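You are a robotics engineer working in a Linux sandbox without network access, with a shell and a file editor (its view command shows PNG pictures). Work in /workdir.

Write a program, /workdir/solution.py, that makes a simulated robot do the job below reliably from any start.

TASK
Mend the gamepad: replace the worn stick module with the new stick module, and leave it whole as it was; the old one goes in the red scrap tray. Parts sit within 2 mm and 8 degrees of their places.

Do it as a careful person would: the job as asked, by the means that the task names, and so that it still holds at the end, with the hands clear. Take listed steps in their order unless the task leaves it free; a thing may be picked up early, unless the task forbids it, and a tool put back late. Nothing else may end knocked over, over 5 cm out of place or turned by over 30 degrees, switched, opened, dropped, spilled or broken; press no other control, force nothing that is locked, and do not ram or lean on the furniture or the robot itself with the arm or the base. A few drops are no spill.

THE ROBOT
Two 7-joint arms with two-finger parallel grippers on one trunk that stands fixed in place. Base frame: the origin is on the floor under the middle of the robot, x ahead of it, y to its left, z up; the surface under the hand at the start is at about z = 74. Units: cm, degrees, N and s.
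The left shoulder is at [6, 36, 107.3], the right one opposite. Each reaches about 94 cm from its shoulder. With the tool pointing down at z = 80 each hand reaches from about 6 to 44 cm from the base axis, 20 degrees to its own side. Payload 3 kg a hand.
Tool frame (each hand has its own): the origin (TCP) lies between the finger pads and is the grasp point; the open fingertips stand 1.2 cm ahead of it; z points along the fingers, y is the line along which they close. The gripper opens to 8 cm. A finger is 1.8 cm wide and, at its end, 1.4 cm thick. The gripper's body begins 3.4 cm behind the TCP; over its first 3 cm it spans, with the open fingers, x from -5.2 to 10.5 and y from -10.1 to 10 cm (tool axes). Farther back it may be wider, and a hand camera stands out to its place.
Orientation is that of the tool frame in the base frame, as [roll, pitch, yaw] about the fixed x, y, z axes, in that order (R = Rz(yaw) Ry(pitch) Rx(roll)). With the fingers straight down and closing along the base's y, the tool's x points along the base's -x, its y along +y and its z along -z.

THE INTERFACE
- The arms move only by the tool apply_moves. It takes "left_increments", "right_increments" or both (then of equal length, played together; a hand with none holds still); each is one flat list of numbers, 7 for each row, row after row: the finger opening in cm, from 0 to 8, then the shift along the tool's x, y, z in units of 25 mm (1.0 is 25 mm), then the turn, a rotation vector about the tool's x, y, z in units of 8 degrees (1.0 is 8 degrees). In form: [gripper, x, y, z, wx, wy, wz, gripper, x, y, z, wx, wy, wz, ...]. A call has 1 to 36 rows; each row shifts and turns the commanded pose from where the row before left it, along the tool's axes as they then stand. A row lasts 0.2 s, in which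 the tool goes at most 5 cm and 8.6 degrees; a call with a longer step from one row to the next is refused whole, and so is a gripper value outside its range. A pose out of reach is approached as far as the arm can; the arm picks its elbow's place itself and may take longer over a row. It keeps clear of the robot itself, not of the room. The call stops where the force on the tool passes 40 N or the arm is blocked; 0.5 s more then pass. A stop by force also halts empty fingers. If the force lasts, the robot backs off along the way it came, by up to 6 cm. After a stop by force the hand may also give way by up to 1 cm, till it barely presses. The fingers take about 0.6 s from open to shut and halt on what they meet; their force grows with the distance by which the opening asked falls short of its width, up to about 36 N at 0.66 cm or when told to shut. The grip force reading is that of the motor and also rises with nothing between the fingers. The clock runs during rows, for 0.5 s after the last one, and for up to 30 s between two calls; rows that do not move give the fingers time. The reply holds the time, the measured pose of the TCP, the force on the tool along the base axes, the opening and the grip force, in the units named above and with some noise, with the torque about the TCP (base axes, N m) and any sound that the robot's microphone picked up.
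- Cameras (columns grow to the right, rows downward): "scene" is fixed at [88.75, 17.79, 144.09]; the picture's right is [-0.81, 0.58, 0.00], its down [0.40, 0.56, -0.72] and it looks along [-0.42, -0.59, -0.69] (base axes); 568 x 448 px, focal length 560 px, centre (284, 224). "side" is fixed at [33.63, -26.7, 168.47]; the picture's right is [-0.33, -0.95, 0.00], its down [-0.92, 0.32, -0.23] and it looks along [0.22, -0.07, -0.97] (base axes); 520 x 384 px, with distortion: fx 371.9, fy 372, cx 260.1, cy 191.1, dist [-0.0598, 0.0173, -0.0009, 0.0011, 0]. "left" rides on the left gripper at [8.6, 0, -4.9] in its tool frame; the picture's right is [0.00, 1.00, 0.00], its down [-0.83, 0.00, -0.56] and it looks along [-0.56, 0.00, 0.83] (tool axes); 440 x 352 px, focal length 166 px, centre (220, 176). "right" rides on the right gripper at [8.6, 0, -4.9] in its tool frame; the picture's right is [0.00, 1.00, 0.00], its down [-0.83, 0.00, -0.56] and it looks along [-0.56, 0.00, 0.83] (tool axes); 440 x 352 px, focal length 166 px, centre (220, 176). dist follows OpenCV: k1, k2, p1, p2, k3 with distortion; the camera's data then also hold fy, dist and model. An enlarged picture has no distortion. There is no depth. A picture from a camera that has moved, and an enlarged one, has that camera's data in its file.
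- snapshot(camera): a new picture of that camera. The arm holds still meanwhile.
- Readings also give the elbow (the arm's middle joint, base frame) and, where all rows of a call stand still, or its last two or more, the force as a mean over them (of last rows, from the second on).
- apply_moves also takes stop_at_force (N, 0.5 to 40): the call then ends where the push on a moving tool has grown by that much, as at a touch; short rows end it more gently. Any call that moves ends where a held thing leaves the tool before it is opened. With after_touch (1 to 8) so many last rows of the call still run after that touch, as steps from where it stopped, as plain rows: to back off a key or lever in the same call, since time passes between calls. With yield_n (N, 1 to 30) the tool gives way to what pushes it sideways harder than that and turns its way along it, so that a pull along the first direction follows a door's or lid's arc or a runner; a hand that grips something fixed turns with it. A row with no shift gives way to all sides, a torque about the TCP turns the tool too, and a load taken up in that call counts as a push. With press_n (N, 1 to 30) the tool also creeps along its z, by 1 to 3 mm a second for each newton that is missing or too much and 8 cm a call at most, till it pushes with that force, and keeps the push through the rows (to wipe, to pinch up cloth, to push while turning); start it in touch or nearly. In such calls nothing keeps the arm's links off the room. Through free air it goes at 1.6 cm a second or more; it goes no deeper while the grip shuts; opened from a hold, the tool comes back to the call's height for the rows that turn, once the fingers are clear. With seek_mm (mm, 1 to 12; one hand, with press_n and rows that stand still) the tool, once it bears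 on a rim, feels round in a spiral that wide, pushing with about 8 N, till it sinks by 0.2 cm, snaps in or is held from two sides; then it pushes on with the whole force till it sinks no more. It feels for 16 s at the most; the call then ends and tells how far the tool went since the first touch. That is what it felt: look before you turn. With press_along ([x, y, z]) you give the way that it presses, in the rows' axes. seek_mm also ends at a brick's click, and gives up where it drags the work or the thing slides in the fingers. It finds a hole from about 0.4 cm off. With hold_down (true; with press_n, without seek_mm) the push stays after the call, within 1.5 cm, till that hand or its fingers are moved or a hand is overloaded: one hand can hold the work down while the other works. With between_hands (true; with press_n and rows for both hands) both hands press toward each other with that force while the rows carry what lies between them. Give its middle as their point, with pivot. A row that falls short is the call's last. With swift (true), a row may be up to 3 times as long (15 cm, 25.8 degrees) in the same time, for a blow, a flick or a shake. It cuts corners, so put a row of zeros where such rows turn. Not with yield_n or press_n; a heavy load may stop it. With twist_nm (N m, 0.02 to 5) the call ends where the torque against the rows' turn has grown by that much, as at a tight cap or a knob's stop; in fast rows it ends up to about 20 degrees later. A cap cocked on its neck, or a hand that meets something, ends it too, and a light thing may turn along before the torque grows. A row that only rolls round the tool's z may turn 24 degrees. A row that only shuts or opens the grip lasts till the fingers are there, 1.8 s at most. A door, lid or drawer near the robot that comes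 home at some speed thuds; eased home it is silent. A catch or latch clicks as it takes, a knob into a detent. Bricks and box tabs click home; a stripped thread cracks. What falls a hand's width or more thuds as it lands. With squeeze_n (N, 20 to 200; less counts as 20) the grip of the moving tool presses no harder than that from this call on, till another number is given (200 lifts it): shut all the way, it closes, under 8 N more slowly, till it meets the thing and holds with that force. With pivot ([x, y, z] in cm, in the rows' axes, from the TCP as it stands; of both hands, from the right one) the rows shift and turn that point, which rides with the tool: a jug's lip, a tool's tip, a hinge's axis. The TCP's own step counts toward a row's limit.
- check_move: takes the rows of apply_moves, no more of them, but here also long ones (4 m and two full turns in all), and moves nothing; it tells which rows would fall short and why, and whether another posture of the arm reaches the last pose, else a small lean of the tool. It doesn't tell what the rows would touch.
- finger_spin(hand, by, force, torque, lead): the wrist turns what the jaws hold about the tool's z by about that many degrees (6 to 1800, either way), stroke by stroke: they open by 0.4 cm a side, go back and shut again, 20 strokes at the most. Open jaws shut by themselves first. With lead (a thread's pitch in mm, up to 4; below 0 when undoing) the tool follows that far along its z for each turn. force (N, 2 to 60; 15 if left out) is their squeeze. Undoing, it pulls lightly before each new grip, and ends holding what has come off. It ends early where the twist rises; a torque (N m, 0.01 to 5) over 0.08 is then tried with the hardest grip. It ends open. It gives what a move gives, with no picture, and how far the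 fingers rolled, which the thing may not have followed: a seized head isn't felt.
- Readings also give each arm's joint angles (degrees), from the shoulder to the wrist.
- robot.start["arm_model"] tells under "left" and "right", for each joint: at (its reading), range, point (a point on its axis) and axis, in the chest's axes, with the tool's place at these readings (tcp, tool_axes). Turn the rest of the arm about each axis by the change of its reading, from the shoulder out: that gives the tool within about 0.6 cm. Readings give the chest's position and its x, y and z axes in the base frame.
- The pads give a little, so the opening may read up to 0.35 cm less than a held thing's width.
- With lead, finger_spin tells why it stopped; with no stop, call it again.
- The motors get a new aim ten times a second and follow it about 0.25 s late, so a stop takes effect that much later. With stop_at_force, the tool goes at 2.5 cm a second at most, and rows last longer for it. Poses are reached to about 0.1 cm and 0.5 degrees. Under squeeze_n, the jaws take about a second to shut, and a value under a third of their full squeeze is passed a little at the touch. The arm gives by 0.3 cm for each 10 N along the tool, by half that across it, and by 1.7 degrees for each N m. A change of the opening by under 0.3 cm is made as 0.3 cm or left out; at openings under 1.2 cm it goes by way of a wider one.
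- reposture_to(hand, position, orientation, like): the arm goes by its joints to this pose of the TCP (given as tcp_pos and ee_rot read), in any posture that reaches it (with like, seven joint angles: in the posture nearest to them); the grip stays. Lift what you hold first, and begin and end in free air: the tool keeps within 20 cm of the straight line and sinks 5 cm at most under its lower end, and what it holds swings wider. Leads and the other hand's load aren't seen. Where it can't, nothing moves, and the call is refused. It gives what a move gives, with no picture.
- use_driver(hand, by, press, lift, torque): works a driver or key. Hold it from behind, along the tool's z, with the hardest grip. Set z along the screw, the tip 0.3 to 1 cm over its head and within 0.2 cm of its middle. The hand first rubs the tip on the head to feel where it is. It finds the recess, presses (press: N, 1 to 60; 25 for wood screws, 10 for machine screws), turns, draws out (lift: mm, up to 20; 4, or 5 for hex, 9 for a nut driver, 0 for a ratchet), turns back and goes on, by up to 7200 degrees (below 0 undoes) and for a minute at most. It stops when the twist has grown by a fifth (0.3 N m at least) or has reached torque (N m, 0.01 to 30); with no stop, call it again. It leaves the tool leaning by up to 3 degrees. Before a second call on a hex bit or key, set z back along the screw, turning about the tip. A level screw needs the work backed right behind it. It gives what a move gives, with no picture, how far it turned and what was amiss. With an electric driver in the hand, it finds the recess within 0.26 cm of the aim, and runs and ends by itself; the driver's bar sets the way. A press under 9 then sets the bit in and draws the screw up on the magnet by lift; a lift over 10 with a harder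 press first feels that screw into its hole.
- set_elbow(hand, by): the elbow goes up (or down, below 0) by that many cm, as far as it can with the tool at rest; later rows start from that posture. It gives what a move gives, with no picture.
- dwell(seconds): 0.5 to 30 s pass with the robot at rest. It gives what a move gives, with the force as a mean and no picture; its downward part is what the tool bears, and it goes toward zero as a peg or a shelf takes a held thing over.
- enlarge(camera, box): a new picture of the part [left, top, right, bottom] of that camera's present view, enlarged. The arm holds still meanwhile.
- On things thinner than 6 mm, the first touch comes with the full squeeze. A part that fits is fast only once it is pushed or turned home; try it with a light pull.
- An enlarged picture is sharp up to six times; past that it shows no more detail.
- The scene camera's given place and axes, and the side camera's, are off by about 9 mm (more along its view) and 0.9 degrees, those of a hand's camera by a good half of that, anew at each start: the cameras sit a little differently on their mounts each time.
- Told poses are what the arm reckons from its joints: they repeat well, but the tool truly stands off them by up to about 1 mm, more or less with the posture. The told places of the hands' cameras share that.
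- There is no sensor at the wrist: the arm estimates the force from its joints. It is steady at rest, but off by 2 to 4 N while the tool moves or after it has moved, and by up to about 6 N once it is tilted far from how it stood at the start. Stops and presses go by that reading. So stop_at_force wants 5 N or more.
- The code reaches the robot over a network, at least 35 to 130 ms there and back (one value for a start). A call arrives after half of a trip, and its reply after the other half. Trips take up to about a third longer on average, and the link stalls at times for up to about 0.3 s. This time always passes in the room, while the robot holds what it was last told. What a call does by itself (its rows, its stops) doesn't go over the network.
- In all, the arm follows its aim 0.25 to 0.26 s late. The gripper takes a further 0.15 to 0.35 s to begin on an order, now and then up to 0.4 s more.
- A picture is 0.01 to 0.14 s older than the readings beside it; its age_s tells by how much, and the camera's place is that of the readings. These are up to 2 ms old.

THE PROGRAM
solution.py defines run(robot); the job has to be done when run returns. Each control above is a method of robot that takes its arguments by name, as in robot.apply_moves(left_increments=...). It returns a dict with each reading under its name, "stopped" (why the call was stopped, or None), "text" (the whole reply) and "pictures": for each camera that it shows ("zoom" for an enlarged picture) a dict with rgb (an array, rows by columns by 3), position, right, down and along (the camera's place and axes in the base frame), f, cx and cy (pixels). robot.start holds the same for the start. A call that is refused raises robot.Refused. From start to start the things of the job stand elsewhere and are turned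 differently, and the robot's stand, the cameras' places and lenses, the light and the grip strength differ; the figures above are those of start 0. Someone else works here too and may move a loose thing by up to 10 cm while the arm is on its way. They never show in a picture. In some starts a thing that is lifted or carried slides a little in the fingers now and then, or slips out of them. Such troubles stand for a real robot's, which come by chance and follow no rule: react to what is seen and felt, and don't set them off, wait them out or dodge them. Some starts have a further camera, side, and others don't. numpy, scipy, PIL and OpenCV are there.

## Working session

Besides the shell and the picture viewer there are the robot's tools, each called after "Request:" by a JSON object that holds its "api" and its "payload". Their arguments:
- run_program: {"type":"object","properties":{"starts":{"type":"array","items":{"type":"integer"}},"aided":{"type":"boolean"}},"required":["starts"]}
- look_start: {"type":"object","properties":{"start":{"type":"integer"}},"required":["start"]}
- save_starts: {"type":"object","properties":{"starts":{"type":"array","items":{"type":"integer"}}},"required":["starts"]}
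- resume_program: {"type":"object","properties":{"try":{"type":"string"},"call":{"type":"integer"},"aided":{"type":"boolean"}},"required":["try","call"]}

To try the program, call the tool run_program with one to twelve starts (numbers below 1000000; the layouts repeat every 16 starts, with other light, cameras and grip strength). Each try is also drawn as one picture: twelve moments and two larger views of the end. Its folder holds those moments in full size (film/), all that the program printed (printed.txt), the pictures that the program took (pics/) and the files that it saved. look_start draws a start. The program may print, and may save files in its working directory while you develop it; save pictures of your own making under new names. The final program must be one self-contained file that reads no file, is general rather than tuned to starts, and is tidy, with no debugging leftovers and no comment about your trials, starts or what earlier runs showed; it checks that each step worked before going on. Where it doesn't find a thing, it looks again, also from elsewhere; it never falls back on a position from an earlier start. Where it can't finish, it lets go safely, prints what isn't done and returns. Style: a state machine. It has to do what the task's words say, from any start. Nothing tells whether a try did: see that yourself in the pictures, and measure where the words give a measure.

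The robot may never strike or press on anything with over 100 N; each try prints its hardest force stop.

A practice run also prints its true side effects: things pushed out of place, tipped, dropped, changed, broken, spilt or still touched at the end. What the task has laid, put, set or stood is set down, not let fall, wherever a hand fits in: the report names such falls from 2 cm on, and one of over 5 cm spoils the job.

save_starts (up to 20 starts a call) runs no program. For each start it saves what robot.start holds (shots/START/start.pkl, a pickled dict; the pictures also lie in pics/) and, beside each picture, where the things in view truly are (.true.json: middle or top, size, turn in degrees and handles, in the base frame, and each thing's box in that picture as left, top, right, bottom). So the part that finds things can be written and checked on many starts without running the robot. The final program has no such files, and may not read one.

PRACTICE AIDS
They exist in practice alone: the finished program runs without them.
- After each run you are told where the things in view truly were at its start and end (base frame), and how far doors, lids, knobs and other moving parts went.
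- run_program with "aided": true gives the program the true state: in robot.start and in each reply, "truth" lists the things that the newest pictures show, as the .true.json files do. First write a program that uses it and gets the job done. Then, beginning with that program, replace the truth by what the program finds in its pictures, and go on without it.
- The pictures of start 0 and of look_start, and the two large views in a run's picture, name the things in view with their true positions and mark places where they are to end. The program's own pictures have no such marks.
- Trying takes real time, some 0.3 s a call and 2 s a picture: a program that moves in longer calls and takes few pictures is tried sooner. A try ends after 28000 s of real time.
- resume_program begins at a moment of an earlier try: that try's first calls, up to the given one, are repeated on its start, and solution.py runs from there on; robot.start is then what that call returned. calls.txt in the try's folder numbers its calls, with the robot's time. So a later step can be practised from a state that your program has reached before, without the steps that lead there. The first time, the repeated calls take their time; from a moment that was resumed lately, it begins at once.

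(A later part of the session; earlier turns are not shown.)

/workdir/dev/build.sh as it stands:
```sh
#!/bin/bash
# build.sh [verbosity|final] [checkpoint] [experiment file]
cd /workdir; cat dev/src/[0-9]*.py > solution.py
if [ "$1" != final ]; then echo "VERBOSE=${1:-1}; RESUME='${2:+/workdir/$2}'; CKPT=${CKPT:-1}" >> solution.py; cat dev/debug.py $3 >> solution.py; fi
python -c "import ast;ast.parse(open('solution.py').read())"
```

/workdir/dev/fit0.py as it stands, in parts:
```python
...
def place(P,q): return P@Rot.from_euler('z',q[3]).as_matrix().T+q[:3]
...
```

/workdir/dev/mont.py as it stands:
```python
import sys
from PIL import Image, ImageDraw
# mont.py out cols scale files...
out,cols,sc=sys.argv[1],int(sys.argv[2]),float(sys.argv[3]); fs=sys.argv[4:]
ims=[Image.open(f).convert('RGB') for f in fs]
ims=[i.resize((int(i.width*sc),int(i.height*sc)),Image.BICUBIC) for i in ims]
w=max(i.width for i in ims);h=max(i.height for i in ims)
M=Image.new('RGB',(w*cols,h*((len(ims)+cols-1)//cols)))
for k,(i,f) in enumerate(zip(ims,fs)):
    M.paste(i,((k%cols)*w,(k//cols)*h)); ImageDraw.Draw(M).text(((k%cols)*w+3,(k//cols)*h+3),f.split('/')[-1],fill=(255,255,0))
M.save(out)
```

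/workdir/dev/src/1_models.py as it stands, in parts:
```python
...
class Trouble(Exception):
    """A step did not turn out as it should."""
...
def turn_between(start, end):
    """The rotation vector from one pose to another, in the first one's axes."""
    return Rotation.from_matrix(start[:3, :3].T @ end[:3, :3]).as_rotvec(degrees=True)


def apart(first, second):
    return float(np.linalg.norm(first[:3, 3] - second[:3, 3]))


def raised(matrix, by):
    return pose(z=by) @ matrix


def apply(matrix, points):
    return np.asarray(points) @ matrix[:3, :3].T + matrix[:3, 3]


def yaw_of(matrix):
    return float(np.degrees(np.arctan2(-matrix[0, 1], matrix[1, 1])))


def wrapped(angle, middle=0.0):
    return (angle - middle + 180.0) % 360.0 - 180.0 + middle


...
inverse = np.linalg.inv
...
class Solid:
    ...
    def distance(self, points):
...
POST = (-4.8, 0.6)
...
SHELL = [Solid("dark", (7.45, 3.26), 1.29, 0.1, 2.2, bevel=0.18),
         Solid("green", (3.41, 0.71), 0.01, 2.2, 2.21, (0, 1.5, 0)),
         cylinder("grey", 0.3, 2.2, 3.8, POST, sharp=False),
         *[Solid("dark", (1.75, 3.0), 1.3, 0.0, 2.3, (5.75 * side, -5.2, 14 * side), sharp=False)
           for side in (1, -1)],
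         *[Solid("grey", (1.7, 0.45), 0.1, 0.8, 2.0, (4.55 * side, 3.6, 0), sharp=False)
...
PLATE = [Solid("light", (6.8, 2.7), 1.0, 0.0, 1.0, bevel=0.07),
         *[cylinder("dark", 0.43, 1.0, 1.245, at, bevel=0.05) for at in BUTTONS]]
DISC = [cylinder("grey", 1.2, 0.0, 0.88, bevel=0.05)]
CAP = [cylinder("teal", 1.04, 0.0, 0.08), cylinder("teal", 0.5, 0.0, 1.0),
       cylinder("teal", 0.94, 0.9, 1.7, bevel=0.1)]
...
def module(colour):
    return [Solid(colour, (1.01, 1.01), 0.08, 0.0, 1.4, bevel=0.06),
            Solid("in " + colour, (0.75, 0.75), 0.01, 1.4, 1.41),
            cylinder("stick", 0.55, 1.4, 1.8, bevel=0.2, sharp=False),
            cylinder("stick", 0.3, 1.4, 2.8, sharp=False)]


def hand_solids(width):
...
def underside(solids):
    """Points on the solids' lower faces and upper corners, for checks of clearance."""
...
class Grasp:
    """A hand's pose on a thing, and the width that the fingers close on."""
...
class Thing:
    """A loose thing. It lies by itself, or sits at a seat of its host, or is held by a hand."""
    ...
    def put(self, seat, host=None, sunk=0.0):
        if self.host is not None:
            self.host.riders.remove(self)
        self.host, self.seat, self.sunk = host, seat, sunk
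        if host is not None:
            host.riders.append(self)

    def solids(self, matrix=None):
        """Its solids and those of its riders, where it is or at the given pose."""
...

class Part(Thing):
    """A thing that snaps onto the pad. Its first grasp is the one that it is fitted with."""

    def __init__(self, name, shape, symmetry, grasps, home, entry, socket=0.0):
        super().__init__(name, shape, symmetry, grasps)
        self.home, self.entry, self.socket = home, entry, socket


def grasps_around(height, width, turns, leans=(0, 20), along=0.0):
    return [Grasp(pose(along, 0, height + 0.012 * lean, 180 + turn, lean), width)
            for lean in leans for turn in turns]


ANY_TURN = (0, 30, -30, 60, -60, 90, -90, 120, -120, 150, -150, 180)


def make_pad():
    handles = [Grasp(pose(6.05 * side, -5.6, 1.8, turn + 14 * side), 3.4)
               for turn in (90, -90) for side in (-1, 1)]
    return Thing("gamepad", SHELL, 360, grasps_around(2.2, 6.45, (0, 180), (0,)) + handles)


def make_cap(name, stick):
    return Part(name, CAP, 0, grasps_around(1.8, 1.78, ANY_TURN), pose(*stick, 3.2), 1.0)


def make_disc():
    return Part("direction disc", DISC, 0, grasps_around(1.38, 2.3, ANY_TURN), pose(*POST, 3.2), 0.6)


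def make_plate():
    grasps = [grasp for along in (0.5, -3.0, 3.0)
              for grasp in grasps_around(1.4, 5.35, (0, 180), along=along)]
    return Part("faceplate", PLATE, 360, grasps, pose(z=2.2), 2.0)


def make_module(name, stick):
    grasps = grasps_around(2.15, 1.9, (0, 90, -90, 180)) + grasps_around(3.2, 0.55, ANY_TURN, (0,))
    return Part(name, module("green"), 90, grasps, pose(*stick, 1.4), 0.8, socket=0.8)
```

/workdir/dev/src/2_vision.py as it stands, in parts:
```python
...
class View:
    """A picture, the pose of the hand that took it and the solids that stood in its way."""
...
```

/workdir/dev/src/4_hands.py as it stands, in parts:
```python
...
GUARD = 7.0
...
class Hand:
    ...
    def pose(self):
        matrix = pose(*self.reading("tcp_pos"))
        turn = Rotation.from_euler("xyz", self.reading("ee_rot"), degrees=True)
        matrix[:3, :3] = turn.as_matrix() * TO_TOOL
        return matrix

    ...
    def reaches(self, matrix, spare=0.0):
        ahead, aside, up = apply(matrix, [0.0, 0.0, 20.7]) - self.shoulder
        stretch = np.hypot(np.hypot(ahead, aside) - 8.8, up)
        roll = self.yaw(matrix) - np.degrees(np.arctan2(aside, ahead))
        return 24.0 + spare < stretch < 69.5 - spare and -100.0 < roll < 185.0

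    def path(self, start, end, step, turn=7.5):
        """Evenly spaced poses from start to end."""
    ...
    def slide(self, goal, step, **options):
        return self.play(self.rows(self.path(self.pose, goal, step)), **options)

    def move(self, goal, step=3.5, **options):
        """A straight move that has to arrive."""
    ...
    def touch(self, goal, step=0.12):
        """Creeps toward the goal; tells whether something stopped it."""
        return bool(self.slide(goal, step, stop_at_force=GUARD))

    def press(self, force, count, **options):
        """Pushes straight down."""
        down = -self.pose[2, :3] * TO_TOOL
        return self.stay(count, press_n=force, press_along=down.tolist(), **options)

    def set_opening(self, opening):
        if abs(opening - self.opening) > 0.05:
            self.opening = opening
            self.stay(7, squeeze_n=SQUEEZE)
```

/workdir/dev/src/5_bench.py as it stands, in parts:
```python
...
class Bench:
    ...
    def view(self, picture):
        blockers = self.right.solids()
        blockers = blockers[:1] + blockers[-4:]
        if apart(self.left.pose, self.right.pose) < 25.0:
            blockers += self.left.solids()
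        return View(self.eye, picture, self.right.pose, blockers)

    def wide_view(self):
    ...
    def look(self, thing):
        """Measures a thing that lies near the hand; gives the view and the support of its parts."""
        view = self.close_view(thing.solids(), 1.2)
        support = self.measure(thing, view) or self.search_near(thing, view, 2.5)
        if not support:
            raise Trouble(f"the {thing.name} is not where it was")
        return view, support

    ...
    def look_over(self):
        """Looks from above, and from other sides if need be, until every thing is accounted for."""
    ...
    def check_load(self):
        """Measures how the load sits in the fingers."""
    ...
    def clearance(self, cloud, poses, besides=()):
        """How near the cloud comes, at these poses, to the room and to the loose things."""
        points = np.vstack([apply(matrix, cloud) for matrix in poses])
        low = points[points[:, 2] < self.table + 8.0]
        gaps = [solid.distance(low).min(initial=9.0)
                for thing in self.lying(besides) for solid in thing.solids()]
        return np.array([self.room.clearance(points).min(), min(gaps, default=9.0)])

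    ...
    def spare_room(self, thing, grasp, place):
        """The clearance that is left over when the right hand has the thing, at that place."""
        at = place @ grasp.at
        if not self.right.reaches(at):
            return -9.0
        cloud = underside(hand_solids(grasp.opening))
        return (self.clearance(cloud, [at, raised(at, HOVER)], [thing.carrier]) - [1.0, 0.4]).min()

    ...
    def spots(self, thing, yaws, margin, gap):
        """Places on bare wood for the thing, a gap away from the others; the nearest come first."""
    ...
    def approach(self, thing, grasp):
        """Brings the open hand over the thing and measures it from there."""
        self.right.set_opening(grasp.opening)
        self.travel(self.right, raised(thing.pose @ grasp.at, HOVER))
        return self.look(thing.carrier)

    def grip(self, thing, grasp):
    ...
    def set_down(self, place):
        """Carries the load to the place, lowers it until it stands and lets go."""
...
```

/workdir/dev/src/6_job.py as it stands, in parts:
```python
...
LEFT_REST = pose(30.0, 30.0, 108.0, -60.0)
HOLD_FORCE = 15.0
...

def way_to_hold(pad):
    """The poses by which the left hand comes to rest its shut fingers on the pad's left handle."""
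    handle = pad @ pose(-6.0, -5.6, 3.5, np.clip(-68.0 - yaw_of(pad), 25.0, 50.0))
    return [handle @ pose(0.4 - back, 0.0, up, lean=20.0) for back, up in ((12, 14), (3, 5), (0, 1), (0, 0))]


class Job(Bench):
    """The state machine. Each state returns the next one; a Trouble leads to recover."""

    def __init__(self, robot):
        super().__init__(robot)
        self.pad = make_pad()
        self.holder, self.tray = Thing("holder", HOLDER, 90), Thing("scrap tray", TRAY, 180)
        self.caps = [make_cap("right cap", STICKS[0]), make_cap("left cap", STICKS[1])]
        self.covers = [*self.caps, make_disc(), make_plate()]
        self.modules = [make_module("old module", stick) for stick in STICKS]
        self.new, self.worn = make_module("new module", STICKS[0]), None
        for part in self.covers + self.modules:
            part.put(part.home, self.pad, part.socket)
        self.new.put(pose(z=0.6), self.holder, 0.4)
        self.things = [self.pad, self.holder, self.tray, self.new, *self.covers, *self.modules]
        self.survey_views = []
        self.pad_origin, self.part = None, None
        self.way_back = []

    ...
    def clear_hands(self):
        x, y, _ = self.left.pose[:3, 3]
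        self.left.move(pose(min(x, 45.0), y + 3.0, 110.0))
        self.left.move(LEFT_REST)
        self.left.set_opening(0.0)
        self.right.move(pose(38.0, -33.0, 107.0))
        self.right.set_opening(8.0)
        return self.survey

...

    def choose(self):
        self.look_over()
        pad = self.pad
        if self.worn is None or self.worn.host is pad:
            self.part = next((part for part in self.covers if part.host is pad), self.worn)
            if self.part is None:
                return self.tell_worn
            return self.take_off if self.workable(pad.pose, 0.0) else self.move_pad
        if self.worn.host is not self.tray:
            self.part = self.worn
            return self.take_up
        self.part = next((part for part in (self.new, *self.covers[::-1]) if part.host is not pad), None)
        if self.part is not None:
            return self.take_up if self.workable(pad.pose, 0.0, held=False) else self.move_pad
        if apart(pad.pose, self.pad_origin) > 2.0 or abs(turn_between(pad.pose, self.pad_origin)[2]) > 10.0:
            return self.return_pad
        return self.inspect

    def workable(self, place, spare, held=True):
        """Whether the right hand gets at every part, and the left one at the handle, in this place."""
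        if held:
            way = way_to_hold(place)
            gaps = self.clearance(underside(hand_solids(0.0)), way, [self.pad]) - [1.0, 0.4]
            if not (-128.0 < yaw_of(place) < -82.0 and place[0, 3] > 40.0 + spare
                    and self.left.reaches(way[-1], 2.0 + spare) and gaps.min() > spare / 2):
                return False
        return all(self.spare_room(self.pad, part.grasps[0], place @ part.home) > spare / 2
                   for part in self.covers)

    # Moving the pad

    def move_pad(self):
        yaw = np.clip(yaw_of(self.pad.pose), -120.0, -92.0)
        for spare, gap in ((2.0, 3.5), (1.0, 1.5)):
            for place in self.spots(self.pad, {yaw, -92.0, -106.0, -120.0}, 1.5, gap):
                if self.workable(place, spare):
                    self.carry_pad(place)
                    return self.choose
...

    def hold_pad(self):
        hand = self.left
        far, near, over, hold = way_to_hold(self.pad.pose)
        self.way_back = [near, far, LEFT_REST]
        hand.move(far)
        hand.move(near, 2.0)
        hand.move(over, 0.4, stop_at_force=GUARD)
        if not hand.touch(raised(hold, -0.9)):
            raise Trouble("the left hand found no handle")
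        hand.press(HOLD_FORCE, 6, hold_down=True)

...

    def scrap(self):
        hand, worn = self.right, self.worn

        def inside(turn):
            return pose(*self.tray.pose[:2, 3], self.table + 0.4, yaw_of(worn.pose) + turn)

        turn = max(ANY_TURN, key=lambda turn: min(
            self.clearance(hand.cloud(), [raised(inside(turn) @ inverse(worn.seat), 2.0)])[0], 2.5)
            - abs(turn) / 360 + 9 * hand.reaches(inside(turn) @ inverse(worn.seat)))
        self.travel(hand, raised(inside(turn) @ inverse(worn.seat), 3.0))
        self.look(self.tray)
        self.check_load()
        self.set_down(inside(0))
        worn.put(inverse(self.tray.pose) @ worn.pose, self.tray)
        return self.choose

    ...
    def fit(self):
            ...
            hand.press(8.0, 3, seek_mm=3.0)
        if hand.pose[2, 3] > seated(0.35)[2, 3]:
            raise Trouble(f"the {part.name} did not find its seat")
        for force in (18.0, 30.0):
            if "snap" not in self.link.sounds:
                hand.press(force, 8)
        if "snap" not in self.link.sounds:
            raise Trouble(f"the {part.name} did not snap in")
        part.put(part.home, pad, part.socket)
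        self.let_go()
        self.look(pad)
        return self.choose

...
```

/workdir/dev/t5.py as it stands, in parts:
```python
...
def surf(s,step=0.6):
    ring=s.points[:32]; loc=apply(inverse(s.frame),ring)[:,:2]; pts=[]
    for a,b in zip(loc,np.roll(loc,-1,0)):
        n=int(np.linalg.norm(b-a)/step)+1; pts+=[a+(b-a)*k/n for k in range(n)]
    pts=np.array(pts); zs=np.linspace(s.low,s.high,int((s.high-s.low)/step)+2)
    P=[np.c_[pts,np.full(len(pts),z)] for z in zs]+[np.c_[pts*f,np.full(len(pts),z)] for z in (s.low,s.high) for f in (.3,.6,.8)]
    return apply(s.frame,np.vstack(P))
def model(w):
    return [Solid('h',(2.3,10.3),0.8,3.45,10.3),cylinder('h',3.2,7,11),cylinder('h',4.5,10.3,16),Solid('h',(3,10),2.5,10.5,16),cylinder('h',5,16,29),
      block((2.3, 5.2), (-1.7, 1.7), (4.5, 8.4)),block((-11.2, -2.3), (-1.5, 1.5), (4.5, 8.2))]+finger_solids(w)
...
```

```bash
cd /workdir; cat > dev/t6.py <<'E'
import sys; sys.path.insert(0,'dev')
from t5 import *
LO={w:np.vstack([surf(s) for s in model(w)]) for w in (0,4,8)}
def d2(P,L,R,w):
    P=apply(inverse(R)@L,P); return min(s.distance(P).min() for s in model(w))
C={'disc40':(-4.8,.6,4.8,2.3,40,20),'disc45':(-4.8,.6,4.8,2.3,45,20),'disc45/25':(-4.8,.6,4.9,2.3,45,25),'capL15':(-1.9,-.9,5.2,1.8,15,20),'capR':(1.9,-.9,5.0,1.8,15,0),'capR15':(1.9,-.9,5.0,1.8,15,20),'stickL':(-1.9,-.9,4.85,.6,40,20),'stickL0':(-1.9,-.9,4.6,.6,40,0),'stickR':(1.9,-.9,4.6,.6,40,0),'modL20':(-1.9,-.9,3.8,1.9,0,20),'modR':(1.9,-.9,3.55,1.9,0,0),
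 'pl.5/0':(.5,0,3.6,5.4,0,0),'pl.5/20':(.5,0,3.85,5.4,0,20),'pl1.5/0':(1.5,0,3.6,5.4,0,0),'pl1.5/12':(1.5,0,3.75,5.4,0,12),'pl3/0':(3,0,3.6,5.4,0,0)}
AL=(-10,0,10,20,30,35,40,50)
for lean in (25,28):
 print('lean',lean,AL)
 for name,(u,v,z,w,a,rl) in C.items():
  print('%10s'%name,' '.join('%4.1f'%min(d2(LO[8],pose(-6.15,-6.3,3.5,al)@pose(.3,-4.7,0,lean=lean),pose(u,v,z+h,180+a,rl),w) for h in (0,0.8)) for al in AL))
E
python dev/t6.py
```

```text
lean 25 (-10, 0, 10, 20, 30, 35, 40, 50)
    disc40  0.0  0.0  0.1  0.9  1.7  1.7  1.4  0.4
    disc45  0.0  0.0  0.1  0.9  1.6  2.0  2.0  1.3
 disc45/25  0.0  0.0  0.7  1.5  2.3  2.6  2.4  1.6
    capL15  0.7  1.5  1.7  1.0  0.1 -0.4 -0.8 -0.8
      capR  1.7  2.4  3.2  3.2  2.2  1.8  1.3  0.7
    capR15  4.0  4.7  5.4  4.5  3.5  3.1  2.7  2.0
    stickL  0.5  1.1  1.8  2.5  3.1  2.9  2.6  1.6
   stickL0  0.0  0.0  0.0  0.3  0.7  0.9  1.2  0.3
    stickR  1.9  2.5  3.0  2.8  2.0  1.7  1.4  0.8
    modL20  0.2  0.5 -0.2 -0.8 -0.8 -0.8 -0.8 -0.8
      modR  1.2  2.0  1.8  0.9 -0.1 -0.5 -0.7 -0.8
    pl.5/0  0.0  0.7  0.6 -0.2 -0.8 -0.8 -0.8 -0.8
   pl.5/20  2.4  2.8  2.2  1.4  0.4 -0.1 -0.4 -0.8
   pl1.5/0  0.9  1.6  1.6  0.8 -0.2 -0.5 -0.8 -0.8
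  pl1.5/12  2.3  3.0  2.6  1.7  0.7  0.2 -0.1 -0.5
     pl3/0  2.3  3.1  3.1  2.2  1.1  0.7  0.4 -0.1
lean 28 (-10, 0, 10, 20, 30, 35, 40, 50)
    disc40  0.0  0.0  0.4  1.2  2.0  2.0  1.7  0.8
    disc45  0.0  0.0  0.4  1.2  1.9  2.3  2.4  1.6
 disc45/25  0.0  0.2  1.0  1.8  2.6  3.0  2.7  1.9
    capL15  1.0  1.8  2.0  1.3  0.2 -0.0 -0.4 -0.8
      capR  1.9  2.7  3.4  3.5  2.5  2.1  1.7  0.9
    capR15  4.3  5.0  5.7  4.9  3.9  3.4  3.0  2.2
    stickL  0.8  1.4  2.1  2.8  3.4  3.2  2.9  1.9
   stickL0  0.0  0.0  0.1  0.5  0.9  1.2  1.4  0.6
    stickR  2.1  2.7  3.2  3.0  2.3  2.0  1.7  1.1
    modL20  0.4  0.9  0.2 -0.6 -0.8 -0.8 -0.8 -0.8
      modR  1.4  2.2  2.2  1.2  0.1 -0.2 -0.5 -0.8
    pl.5/0  0.2  0.9  0.9  0.2 -0.7 -0.8 -0.8 -0.8
   pl.5/20  2.6  3.1  2.5  1.7  0.8  0.3 -0.1 -0.5
   pl1.5/0  1.0  1.8  1.9  1.1  0.1 -0.3 -0.8 -0.8
  pl1.5/12  2.5  3.2  2.9  2.1  1.1  0.6  0.2 -0.2
     pl3/0  2.5  3.3  3.4  2.5  1.5  1.0  0.6  0.2
```

```bash
cd /workdir; python - <<'E'
def sub(f,old,new):
    s=open(f).read(); assert s.count(old)==1,(f,old,s.count(old)); open(f,'w').write(s.replace(old,new))
def between(f,a,b,new):
    s=open(f).read(); i=s.index(a); j=s.index(b,i) if b else len(s); open(f,'w').write(s[:i]+new+s[j:])
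M='dev/src/1_models.py'; J='dev/src/6_job.py'; B='dev/src/5_bench.py'
between(M,'class Part(Thing):',None,'''class Part(Thing):
    """A thing that snaps onto the pad. Its first grasp is the one that it is fitted with.

    A tight part is pulled while the left hand holds the pad. The hands then only have room for
    each other with the grasp `pull` and with the left hand turned by `hold_turn` on the pad.
    """

    def __init__(self, name, shape, symmetry, grasps, home, entry, pull, hold_turn, tight=True):
        super().__init__(name, shape, symmetry, grasps)
        self.home, self.entry = home, entry
        self.pull, self.hold_turn, self.tight = pull, hold_turn, tight

    @property
    def off_grasp(self):
        return self.pull if self.tight else self.grasps[0]

    def seat_on(self, pad):
        self.put(self.home, pad, pad.shape[0].high - self.home[2, 3])


def make_grasp(height, width, turn=0, lean=0, along=0.0):
    return Grasp(pose(along, 0, height + 0.012 * lean, 180 + turn, lean), width)


def grasps_around(height, width, turns, leans=(0, 20), along=0.0):
    return [make_grasp(height, width, turn, lean, along) for lean in leans for turn in turns]


ANY_TURN = (0, 30, -30, 60, -60, 90, -90, 120, -120, 150, -150, 180)


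def make_pad():
    handles = [Grasp(pose(6.05 * side, -5.6, 1.8, turn + 14 * side), 3.4)
               for turn in (90, -90) for side in (-1, 1)]
    return Thing("gamepad", SHELL, 360, grasps_around(2.2, 6.45, (0, 180), (0,)) + handles)


def make_cap(name, stick):
    return Part(name, CAP, 0, grasps_around(1.8, 1.78, ANY_TURN), pose(*stick, 3.2), 1.0,
                make_grasp(1.8, 1.78, 12, 20), 6.0, tight=False)


def make_disc():
    return Part("direction disc", DISC, 0, grasps_around(1.38, 2.3, ANY_TURN), pose(*POST, 3.2), 0.6,
                make_grasp(1.33, 2.3, 42, 21), 33.0)


def make_plate():
    grasps = [grasp for along in (0.5, -3.0, 3.0)
              for grasp in grasps_around(1.4, 5.35, (0, 180), along=along)]
    return Part("faceplate", PLATE, 360, grasps, pose(z=2.2), 2.0,
                make_grasp(1.4, 5.35, along=2.2), 8.0)


def make_module(name, stick):
    grasps = grasps_around(2.15, 1.9, (0, 90, -90, 180)) + grasps_around(3.2, 0.55, ANY_TURN, (0,))
    return Part(name, module("green"), 90, grasps, pose(*stick, 1.4), 0.8,
                make_grasp(3.1, 0.55, 40, 20), 28.0)
''')
between(J,'def way_to_hold(pad):','class Job(Bench):','''def way_to_hold(pad, turn):
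    """The poses by which the open left hand comes to rest one finger on the pad's left handle."""
    handle = pad @ pose(-6.1, -6.1, 3.6, turn)
    return [handle @ pose(0.2 - back, -4.7, up, lean=27.0)
            for back, up in ((12.0, 14.0), (3.0, 5.0), (0.0, 1.0), (0.0, 0.0))]


''')
sub(J,"part.put(part.home, self.pad, part.socket)","part.seat_on(self.pad)")
sub(J,"part.put(part.home, pad, part.socket)","part.seat_on(pad)")
sub(J,"        self.left.set_opening(0.0)\n","        self.left.set_opening(8.0)\n")
between(J,'    def choose(self):','    # Moving the pad','''    def choose(self):
        self.look_over()
        pad = self.pad
        if self.worn is None or self.worn.host is pad:
            self.part = next((part for part in self.covers if part.host is pad), self.worn)
            if self.part is None:
                return self.tell_worn
            return self.take_off if self.workable(pad.pose, 0.0) else self.move_pad
        if self.worn.host is not self.tray:
            self.part = self.worn
            return self.take_up
        self.part = next((part for part in (self.new, *self.covers[::-1]) if part.host is not pad), None)
        if self.part is not None:
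            return self.take_up if self.workable(pad.pose, 0.0) else self.move_pad
        if apart(pad.pose, self.pad_origin) > 2.0 or abs(turn_between(pad.pose, self.pad_origin)[2]) > 10.0:
            return self.return_pad
        return self.inspect

    def workable(self, place, spare):
        """Whether the hands have room for all that is still to be done, with the pad in this place."""
        pad, old = self.pad, [self.worn] if self.worn else self.modules
        to_pull = [part for part in self.covers + old if part.host is pad] if old[0].host is pad else []
        for part in to_pull:
            if self.spare_room(pad, part.off_grasp, place @ part.home) < spare / 2:
                return False
            if part.tight:
                way = way_to_hold(place, part.hold_turn)
                gaps = self.clearance(underside(hand_solids(8.0)), way, [pad]) - [1.0, 0.4]
                if not (-128.0 < yaw_of(place) < -82.0 and place[0, 3] > 42.0 + spare
                        and self.left.reaches(way[-1], 2.0 + spare) and gaps.min() > spare / 2):
                    return False
        return all(self.spare_room(pad, part.grasps[0], place @ part.home) > spare / 2
                   for part in self.covers)

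''')
between(J,'    def hold_pad(self):','    def scrap(self):','''    def hold_pad(self, turn):
        hand = self.left
        far, near, over, hold = way_to_hold(self.pad.pose, turn)
        self.way_back = [near, far, LEFT_REST]
        hand.move(far)
        hand.move(near, 2.0)
        hand.move(over, 0.4, stop_at_force=GUARD)
        if not hand.touch(raised(hold, -0.9), 0.1):
            raise Trouble("the left hand found no handle")
        hand.press(HOLD_FORCE, 6, hold_down=True)

    def release_pad(self):
        if self.way_back:
            self.left.move(raised(self.left.pose, 1.0), 0.4)
        while self.way_back:
            self.left.move(self.way_back.pop(0))

    def take_off(self):
        hand, part = self.right, self.part
        self.approach(part, part.off_grasp)
        self.link.sounds = ""
        self.grip(part, part.off_grasp)
        if part.tight:
            self.hold_pad(part.hold_turn)
        gripped = hand.pose
        hand.slide(raised(gripped, 0.9 if part.tight else 0.35), 0.1)
        if "pop" not in self.link.sounds:
            hand.touch(gripped)
            part.tight = True
            raise Trouble(f"the {part.name} did not come off")
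        part.put(inverse(gripped) @ part.pose, hand)
        self.release_pad()
        hand.move(raised(gripped, part.entry + 0.8), 0.25)
        return self.scrap if part is self.worn else self.park

    def park(self):
        """Sets the load down on a free spot from which it can be taken for fitting."""
        hand, load = self.right, self.right.load
        self.check_load()
        seat, yaws = load.seat, [wrapped(yaw_of(self.pad.pose) + turn) for turn in (0, -45, -90, 45)]
        for margin, gap, keep_workable in ((3.5, 3.5, True), (1.5, 2.6, True), (1.5, 2.6, False)):
            for spot in self.spots(load, yaws, margin, gap):
                if all(self.spare_room(load, grasp, spot) > 0.3 and hand.reaches(spot @ grasp.at, 3.0)
                       for grasp in (self.grasp, load.grasps[0])):
                    load.put(spot)
                    suits = not keep_workable or self.workable(self.pad.pose, 0.0)
                    load.put(seat, hand)
                    if suits:
                        self.set_down(spot)
                        self.look(load)
                        return self.choose
        raise Trouble(f"there is no free spot for the {load.name}")

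''')
sub(B,'''        blockers = self.right.solids()
        blockers = blockers[:1] + blockers[-4:]
        if apart(self.left.pose, self.right.pose) < 25.0:
            blockers += self.left.solids()
        return View(self.eye, picture, self.right.pose, blockers)
''','''        solids = self.right.solids()
        return View(self.eye, picture, self.right.pose, solids[:1] + solids[-4:])
''')
E
dev/build.sh 1
```

```text
(no output)
```

Request:
{"api": "run_program", "payload": {"starts": [0], "aided": true}}

```text
start 0: the program ran to its end; ended at 570 s after 352 calls; force stops 0; side effects: none; picture: runs/033_start0/film.png
truly, at the start (base frame, cm): gamepad shell middle [48.5, -26.6, 75.9], turned -104.0 degrees; stick module middle [60.9, -18.2, 76.0], turned -112.0 degrees; faceplate middle [50.5, -27.1, 76.8], turned -104.0 degrees; thumb cap middle [50.0, -25.0, 78.1], turned -104.0 degrees; thumb cap middle [49.1, -28.7, 78.1], turned -104.0 degrees; direction disc middle [52.2, -22.6, 77.7], turned -104.0 degrees; red scrap tray top [65.8, -31.8, 74.4], turned 56.0 degrees; blue plug middle [52.4, -2.4, 74.6], turned -90.0 degrees; blue plug middle [52.4, 2.4, 74.6], turned -90.0 degrees; blue lead middle [41.2, 0.0, 74.3]; orange plug middle [52.4, 8.6, 74.5], turned -90.0 degrees; orange lead middle [41.2, 11.0, 74.3]; pink parts holder middle [60.9, -18.2, 74.5], turned -112.0 degrees; orange plug middle [52.4, 13.4, 74.5], turned -90.0 degrees; green plug middle [52.7, 19.6, 74.6], turned -90.0 degrees; green lead middle [41.2, 22.0, 74.3]
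truly, at the end (base frame, cm): gamepad shell middle [48.4, -26.6, 75.9], turned -104.0 degrees; stick module middle [49.9, -25.0, 76.8], turned -104.0 degrees; faceplate middle [50.3, -27.0, 76.8], turned -104.0 degrees; thumb cap middle [49.9, -25.0, 78.1], turned -102.0 degrees; thumb cap middle [49.0, -28.7, 78.1], turned -105.0 degrees; direction disc middle [52.0, -22.5, 77.7], turned -108.0 degrees; worn stick module middle [65.9, -31.7, 75.8], turned -164.0 degrees; red scrap tray top [65.8, -31.8, 74.4], turned 56.0 degrees; pink parts holder middle [60.9, -18.2, 74.5], turned -112.0 degrees; green lead middle [41.2, 22.0, 74.3]; blue plug middle [52.4, -2.4, 74.6], turned -90.0 degrees; red scrap tray middle [65.8, -31.8, 75.0], turned -124.0 degrees; blue plug middle [52.4, 2.4, 74.6], turned -90.0 degrees; orange lead middle [41.2, 11.0, 74.3]; green plug middle [52.7, 24.4, 74.6], turned -90.0 degrees; blue lead middle [41.2, 0.0, 74.3]
irection disc #263 t444 elb 17
   f31 fit direction disc (39.02 -15.52 74.02 y-99.3 t0.0) d [-0.01 -0.04  0.  ] [0. 0. 2.] direc 0.94 
> fit direction disc #271 t458 elb 17
   f32 fit gamepad (50.37 -27.24 74.02 y-103.5 t0.0) d [0.33 0.01 0.  ] [0.  0.  0.1] facep 1.00 gamep 1.00 
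   f33 HAND direction disc (52.10 -22.69 78.74 y-103.5 t0.5) d [-0.02  0.04 -0.  ] [ 0.2  0.2 -0. ] direc 1.00 
   #283 r [52.04, -22.77, 79.26] [179.6, -0.1, -103.6] F [-1.7, 1.5, 1.5] w 2.3 {} stopped in row 7 (right hand): the force on the tool changed by as much as was asked; the commanded pose now lies on the row's line, as far along as the tool got
   #284 r [52.07, -22.6, 78.65] [179.8, -0.1, -103.6] F [-1.2, 1.1, 0.9] w 2.3 {'press_n': 8.0, 'seek_mm': 3.0} the right tool went since the first touch: [0.01, 0.15, -0.57] | heard: snap | stopped in row 3 (right hand): it sank and bears again, or is held from two sides; the commanded pose is now the measured one
   f34 fit gamepad (50.37 -27.06 74.02 y-103.9 t0.0) d [-0.17 -0.04  0.  ] [ 0.   0.  -0.3] direc 1.00 facep 1.00 gamep 0.97 
> choose direction disc #287 t477 elb 17
> take_up left cap #291 t484 elb 17
   f35 fit left cap (40.53 -24.42 74.02 y-105.0 t0.0) d [-0.    0.02  0.  ] [0. 0. 0.] left  1.00 
> fit left cap #304 t503 elb 17
   f36 fit gamepad (50.36 -27.06 74.02 y-103.8 t0.0) d [ 0.   -0.01  0.  ] [0.  0.  0.1] facep 1.00 gamep 0.98 
   f37 HAND left cap (50.01 -25.12 79.06 y-104.0 t0.7) d [0.05 0.06 0.06] [ 0.5 -0.  -0. ] left  0.99 
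   #311 r [49.93, -25.01, 79.12] [179.8, -0.8, -103.4] F [-4.6, -3.2, 19.5] w 1.75 {'press_n': 18.0} heard: snap
   f38 fit gamepad (50.35 -27.03 74.02 y-103.9 t0.0) d [-0.03 -0.01  0.  ] [ 0.   0.  -0.1] direc 1.00 left  1.00 facep 1.00 gamep 0.97 
> choose left cap #315 t518 elb 17
> take_up right cap #319 t524 elb 17
   f39 fit right cap (49.53 -39.48 74.02 y-103.0 t0.0) d [ 0.01 -0.02  0.  ] [0. 0. 1.] right 1.00 
> fit right cap #332 t544 elb 17
   f40 fit gamepad (50.36 -27.08 74.02 y-104.0 t0.0) d [0.05 0.02 0.  ] [ 0.   0.  -0.1] facep 0.97 gamep 0.47 
   f41 HAND right cap (49.05 -28.72 79.05 y-103.7 t0.0) d [ 0.02 -0.03  0.04] [-0.1  0.1  0. ] right 1.00 
   #344 r [49.0, -28.71, 78.97] [-179.7, 0.1, -104.2] F [-4.4, -1.0, 16.4] w 1.75 {'press_n': 18.0} heard: snap
   f42 fit gamepad (50.33 -27.08 74.02 y-103.8 t0.0) d [ 0.   -0.03  0.  ] [0.  0.  0.2] left  1.00 gamep 0.52 direc 1.00 right 0.98 facep 0.99 
> choose right cap #348 t563 elb 17
> inspect  #352 t570 elb 17
```

```bash
cd /workdir; sed -i 's/; the commanded pose now lies on.*//' runs/033_start0/printed.txt; cut -c1-215 runs/033_start0/printed.txt | sed -n 11,88p
```

```text
> choose  #33 t55 elb 21
> take_off right cap #36 t64 elb 21
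   f7 fit gamepad (50.48 -27.12 74.02 y-103.7 t0.0) d [0.03 0.01 0.  ] [0.  0.  0.1] left  1.00 gamep 0.59 direc 1.00 right 0.96 facep 1.00 
   #49 r [49.2, -28.73, 79.31] [-179.8, 0.1, -103.9] F [0.1, 0.9, 0.4] w 1.75 {} heard: pop
> park right cap #50 t85 elb 21
   f8 HAND right cap (49.13 -28.80 79.06 y-103.7 t0.3) d [0.04 0.03 0.04] [0.1 0.4 0. ] right 1.00 
   f9 fit right cap (49.55 -39.47 74.02 y-104.0 t0.0) d [-0.05  0.03  0.  ] [ 0.   0.  -0.5] right 1.00 
> choose right cap #57 t96 elb 21
> take_off left cap #61 t103 elb 21
   f10 fit gamepad (50.46 -27.13 74.02 y-103.7 t0.0) d [ 0.01 -0.02  0.  ] [0. 0. 0.] direc 1.00 left  1.00 facep 1.00 gamep 0.97 
   #70 r [50.01, -25.08, 79.37] [-179.6, -0.1, -103.6] F [0.2, 0.1, -1.1] w 1.75 {} heard: pop
> park left cap #71 t120 elb 21
   f11 HAND left cap (49.95 -25.24 79.09 y-103.7 t0.5) d [0.07 0.01 0.04] [ 0.1  0.  -0. ] left  1.00 
   f12 fit left cap (40.51 -24.42 74.02 y-105.0 t0.0) d [-0.04  0.    0.  ] [ 0.   0.  -1.3] left  1.00 
> choose left cap #78 t130 elb 21
> take_off direction disc #82 t137 elb 20
   f13 fit gamepad (50.48 -27.16 74.02 y-103.6 t0.0) d [0.02 0.03 0.  ] [0.  0.  0.1] direc 1.00 facep 1.00 gamep 0.54 
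   #98 l [41.67, -21.39, 77.5] [179.4, 27.2, 109.1] F [0.6, 1.3, 1.7] w 8.0 {} stopped in row 16 (left hand): the force on the tool changed by as much as was asked
   #99 l [41.66, -21.46, 77.43] [178.6, 27.0, 109.2] F [-2.4, 1.5, 14.7] w 7.98 {'press_n': 15.0} 
   #100 r [52.26, -22.57, 79.64] [-179.9, 21.0, -61.1] F [-1.4, 0.9, -2.5] w 2.28 {} heard: pop
> park direction disc #106 t182 elb 20
   f14 HAND direction disc (52.19 -22.58 78.62 y-103.5 t3.2) d [-0.07  0.02  0.04] [-1.9  2.7  0. ] direc 0.87 
   f15 fit direction disc (39.06 -15.53 74.02 y-101.3 t0.0) d [-0.02  0.06  0.  ] [0.  0.  2.4] direc 0.99 
> choose direction disc #114 t194 elb 20
> take_off faceplate #118 t202 elb 20
   f16 fit gamepad (50.53 -27.11 74.02 y-103.8 t0.0) d [-0.05  0.03  0.  ] [ 0.   0.  -0.3] facep 1.00 gamep 0.60 
   #134 l [41.43, -19.49, 77.55] [179.7, 27.3, 83.7] F [0.8, -0.2, 1.8] w 8.0 {} stopped in row 15 (left hand): the force on the tool changed by as much as was asked
   #135 l [41.46, -19.51, 77.43] [178.5, 27.1, 83.4] F [-6.0, 5.1, 16.0] w 7.91 {'press_n': 15.0} 
   #136 r [49.99, -29.22, 78.49] [-179.8, 0.1, -103.8] F [0.6, 0.6, -2.6] w 5.36 {} heard: pop
> park faceplate #142 t248 elb 20
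   f17 HAND faceplate (50.49 -27.11 79.01 y-103.7 t0.1) d [-0.02  0.03 -0.03] [ 0.1 -0.   0.2] facep 0.92 
   #146 r [54.99, -46.21, 75.43] [-179.8, 0.0, -103.7] F [0.6, 0.2, 0.1] w 5.36 {} stopped in row 8 (right hand): the force on the tool changed by as much as was asked
   f18 fit faceplate (55.52 -44.10 74.02 y-103.7 t0.0) d [0.03 0.   0.  ] [ 0.  0. -0.] facep 0.95 
> choose faceplate #149 t260 elb 17
> tell_worn  #153 t267 elb 17
   f19 fit gamepad (50.55 -27.08 74.02 y-103.8 t0.0) d [-0.04  0.02  0.  ] [0.  0.  0.1] gamep 0.97 old m 0.96 old m 0.00 
> choose  #157 t274 elb 17
> take_off worn module #160 t278 elb 17
   f20 fit gamepad (50.56 -27.11 74.02 y-103.7 t0.0) d [0.03 0.02 0.  ] [0.  0.  0.1] gamep 0.86 old m 0.63 worn  0.37 
   #176 l [41.66, -21.16, 77.53] [179.7, 27.0, 104.7] F [0.2, 1.0, 1.0] w 8.0 {} stopped in row 16 (left hand): the force on the tool changed by as much as was asked
   #177 l [41.67, -21.14, 77.44] [178.5, 27.3, 104.4] F [-5.7, 3.9, 14.4] w 7.94 {'press_n': 15.0} 
   #178 r [50.15, -25.08, 79.6] [-180.0, 20.1, -63.8] F [0.7, -0.1, -2.8] w 0.46 {} heard: pop
> scrap worn module #184 t323 elb 17
   f21 fit scrap tray (65.89 -31.68 74.02 y-124.6 t0.0) d [-0.19 -0.28  0.  ] [0.  0.  1.4] scrap 0.79 
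   f22 HAND worn module (65.98 -31.91 77.35 y-163.6 t0.7) d [-0.04 -0.09 -0.04] [-0.6  0.   0.1] worn  0.51 
> choose worn module #193 t335 elb 17
> take_up new module #197 t343 elb 17
   f23 fit holder (60.90 -18.19 74.02 y-112.5 t0.0) d [-0.09 -0.15  0.  ] [0.  0.  1.5] new m 0.85 holde 0.99 
> fit new module #210 t364 elb 17
   f24 fit gamepad (50.53 -27.12 74.02 y-104.0 t0.0) d [ 0.02 -0.03  0.  ] [ 0.   0.  -0.4] gamep 1.00 old m 1.00 
   f25 HAND new module (50.17 -25.04 76.98 y-103.6 t0.8) d [-0.08  0.03 -0.07] [0.2 0.3 0.1] new m 0.84 
   #222 r [50.04, -25.14, 78.3] [-179.9, -0.6, -104.0] F [-0.2, 1.4, 0.4] w 1.89 {} stopped in row 7 (right hand): the force on the tool changed by as much as was asked
   #223 r [50.01, -24.83, 77.49] [179.9, -0.3, -104.0] F [-0.2, 0.6, 0.9] w 1.89 {'press_n': 8.0, 'seek_mm': 3.0} the right tool went since the first touch: [-0.09, 0.26, -0.56] | heard: snap | stopped in row 3 (rig
   f26 fit gamepad (50.43 -26.89 74.02 y-103.7 t0.0) d [-0.2  -0.15  0.  ] [0.  0.  0.3] new m 0.80 gamep 0.99 old m 1.00 
> choose new module #226 t387 elb 17
> take_up faceplate #230 t394 elb 17
   f27 fit faceplate (55.53 -44.09 74.02 y-103.7 t0.0) d [-0.02  0.01  0.  ] [ 0.  0. -0.] facep 0.93 
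> fit faceplate #243 t414 elb 17
   f28 fit gamepad (50.44 -26.88 74.02 y-103.6 t0.0) d [-0.01  0.    0.  ] [0.  0.  0.1] new m 1.00 gamep 1.00 old m 1.00 
   f29 HAND faceplate (50.47 -26.79 79.09 y-103.7 t0.3) d [ 0.01  0.07 -0.04] [ 0.2 -0.2  0.1] facep 0.93 
   #253 r [50.33, -27.36, 77.77] [179.7, 0.1, -103.6] F [-0.9, 0.5, -0.2] w 5.36 {} stopped in row 20 (right hand): the force on the tool changed by as much as was asked
   #254 r [50.34, -27.36, 77.73] [179.9, 0.0, -103.8] F [-5.1, -1.4, 17.9] w 5.36 {'press_n': 18.0} 
   #255 r [50.31, -27.39, 77.64] [179.9, 0.0, -103.8] F [-8.6, -2.1, 30.6] w 5.36 {'press_n': 30.0} heard: snap
   f30 fit gamepad (50.43 -26.91 74.02 y-103.6 t0.0) d [0.03 0.   0.  ] [ 0.  0. -0.] facep 1.00 gamep 0.59 
> choose faceplate #259 t437 elb 17
> take_up direction disc #263 t444 elb 17
   f31 fit direction disc (39.02 -15.52 74.02 y-99.3 t0.0) d [-0.01 -0.04  0.  ] [0. 0. 2.] direc 0.94 
> fit direction disc #271 t458 elb 17
   f32 fit gamepad (50.37 -27.24 74.02 y-103.5 t0.0) d [0.33 0.01 0.  ] [0.  0.  0.1] facep 1.00 gamep 1.00 
   f33 HAND direction disc (52.10 -22.69 78.74 y-103.5 t0.5) d [-0.02  0.04 -0.  ] [ 0.2  0.2 -0. ] direc 1.00 
   #283 r [52.04, -22.77, 79.26] [179.6, -0.1, -103.6] F [-1.7, 1.5, 1.5] w 2.3 {} stopped in row 7 (right hand): the force on the tool changed by as much as was asked
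   #284 r [52.07, -22.6, 78.65] [179.8, -0.1, -103.6] F [-1.2, 1.1, 0.9] w 2.3 {'press_n': 8.0, 'seek_mm': 3.0} the right tool went since the first touch: [0.01, 0.15, -0.57] | heard: snap | stopped in row 3 (right 
   f34 fit gamepad (50.37 -27.06 74.02 y-103.9 t0.0) d [-0.17 -0.04  0.  ] [ 0.   0.  -0.3] direc 1.00 facep 1.00 gamep 0.97 
> choose direction disc #287 t477 elb 17
> take_up left cap #291 t484 elb 17
   f35 fit left cap (40.53 -24.42 74.02 y-105.0 t0.0) d [-0.    0.02  0.  ] [0. 0. 0.] left  1.00 
> fit left cap #304 t503 elb 17
   f36 fit gamepad (50.36 -27.06 74.02 y-103.8 t0.0) d [ 0.   -0.01  0.  ] [0.  0.  0.1] facep 1.00 gamep 0.98 
```

View /workdir/runs/033_start0/film.png

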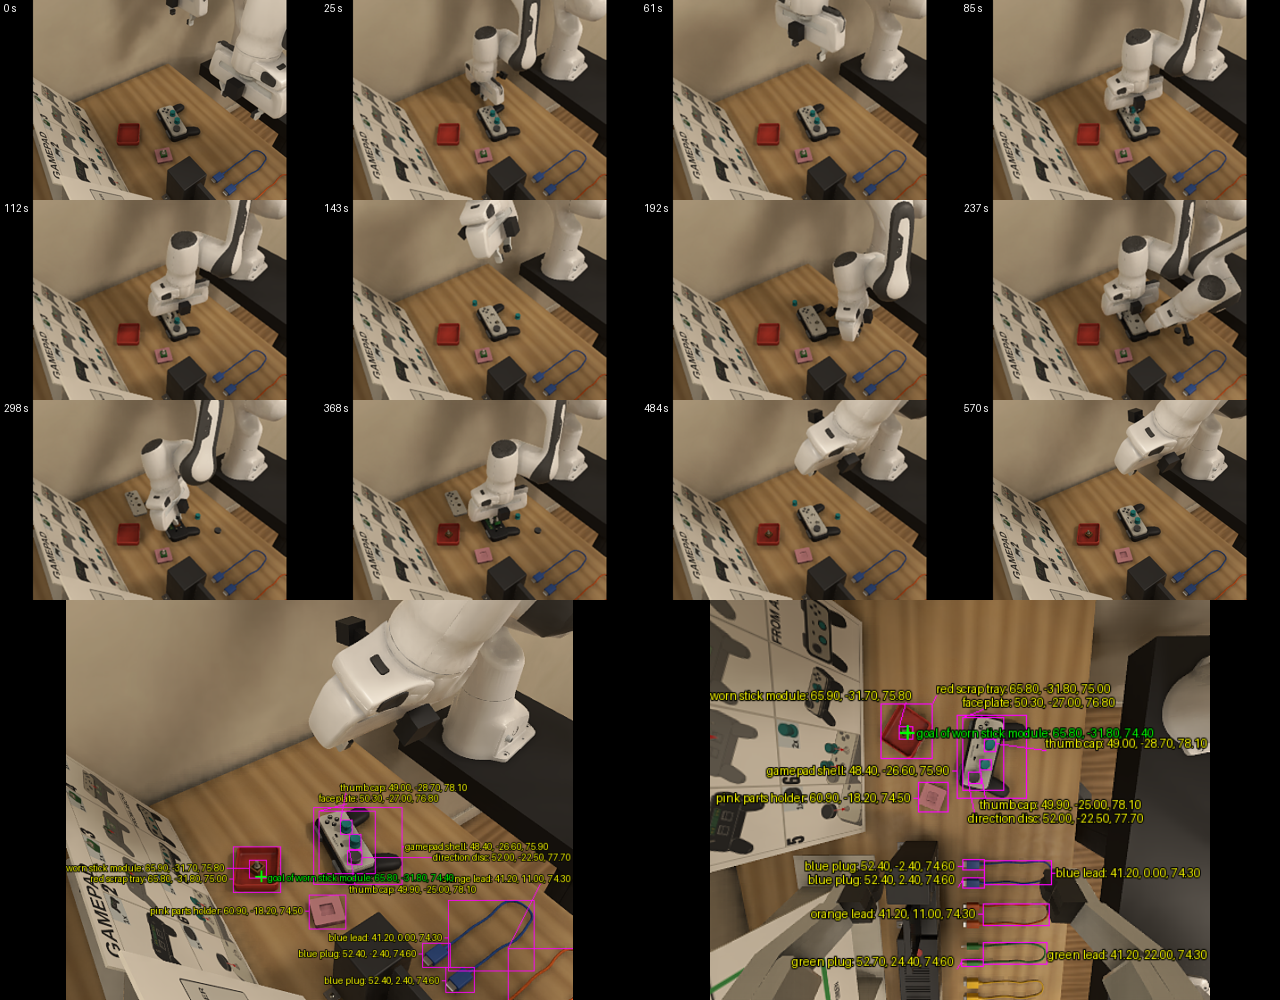

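```bash
cd /workdir; R=runs/033_start0; python dev/mont.py dev/v.png 3 0.6 $R/f020* $R/f022* $R/f025* $R/f032* $R/f024* $R/f029*
```

```text
(no output)
```

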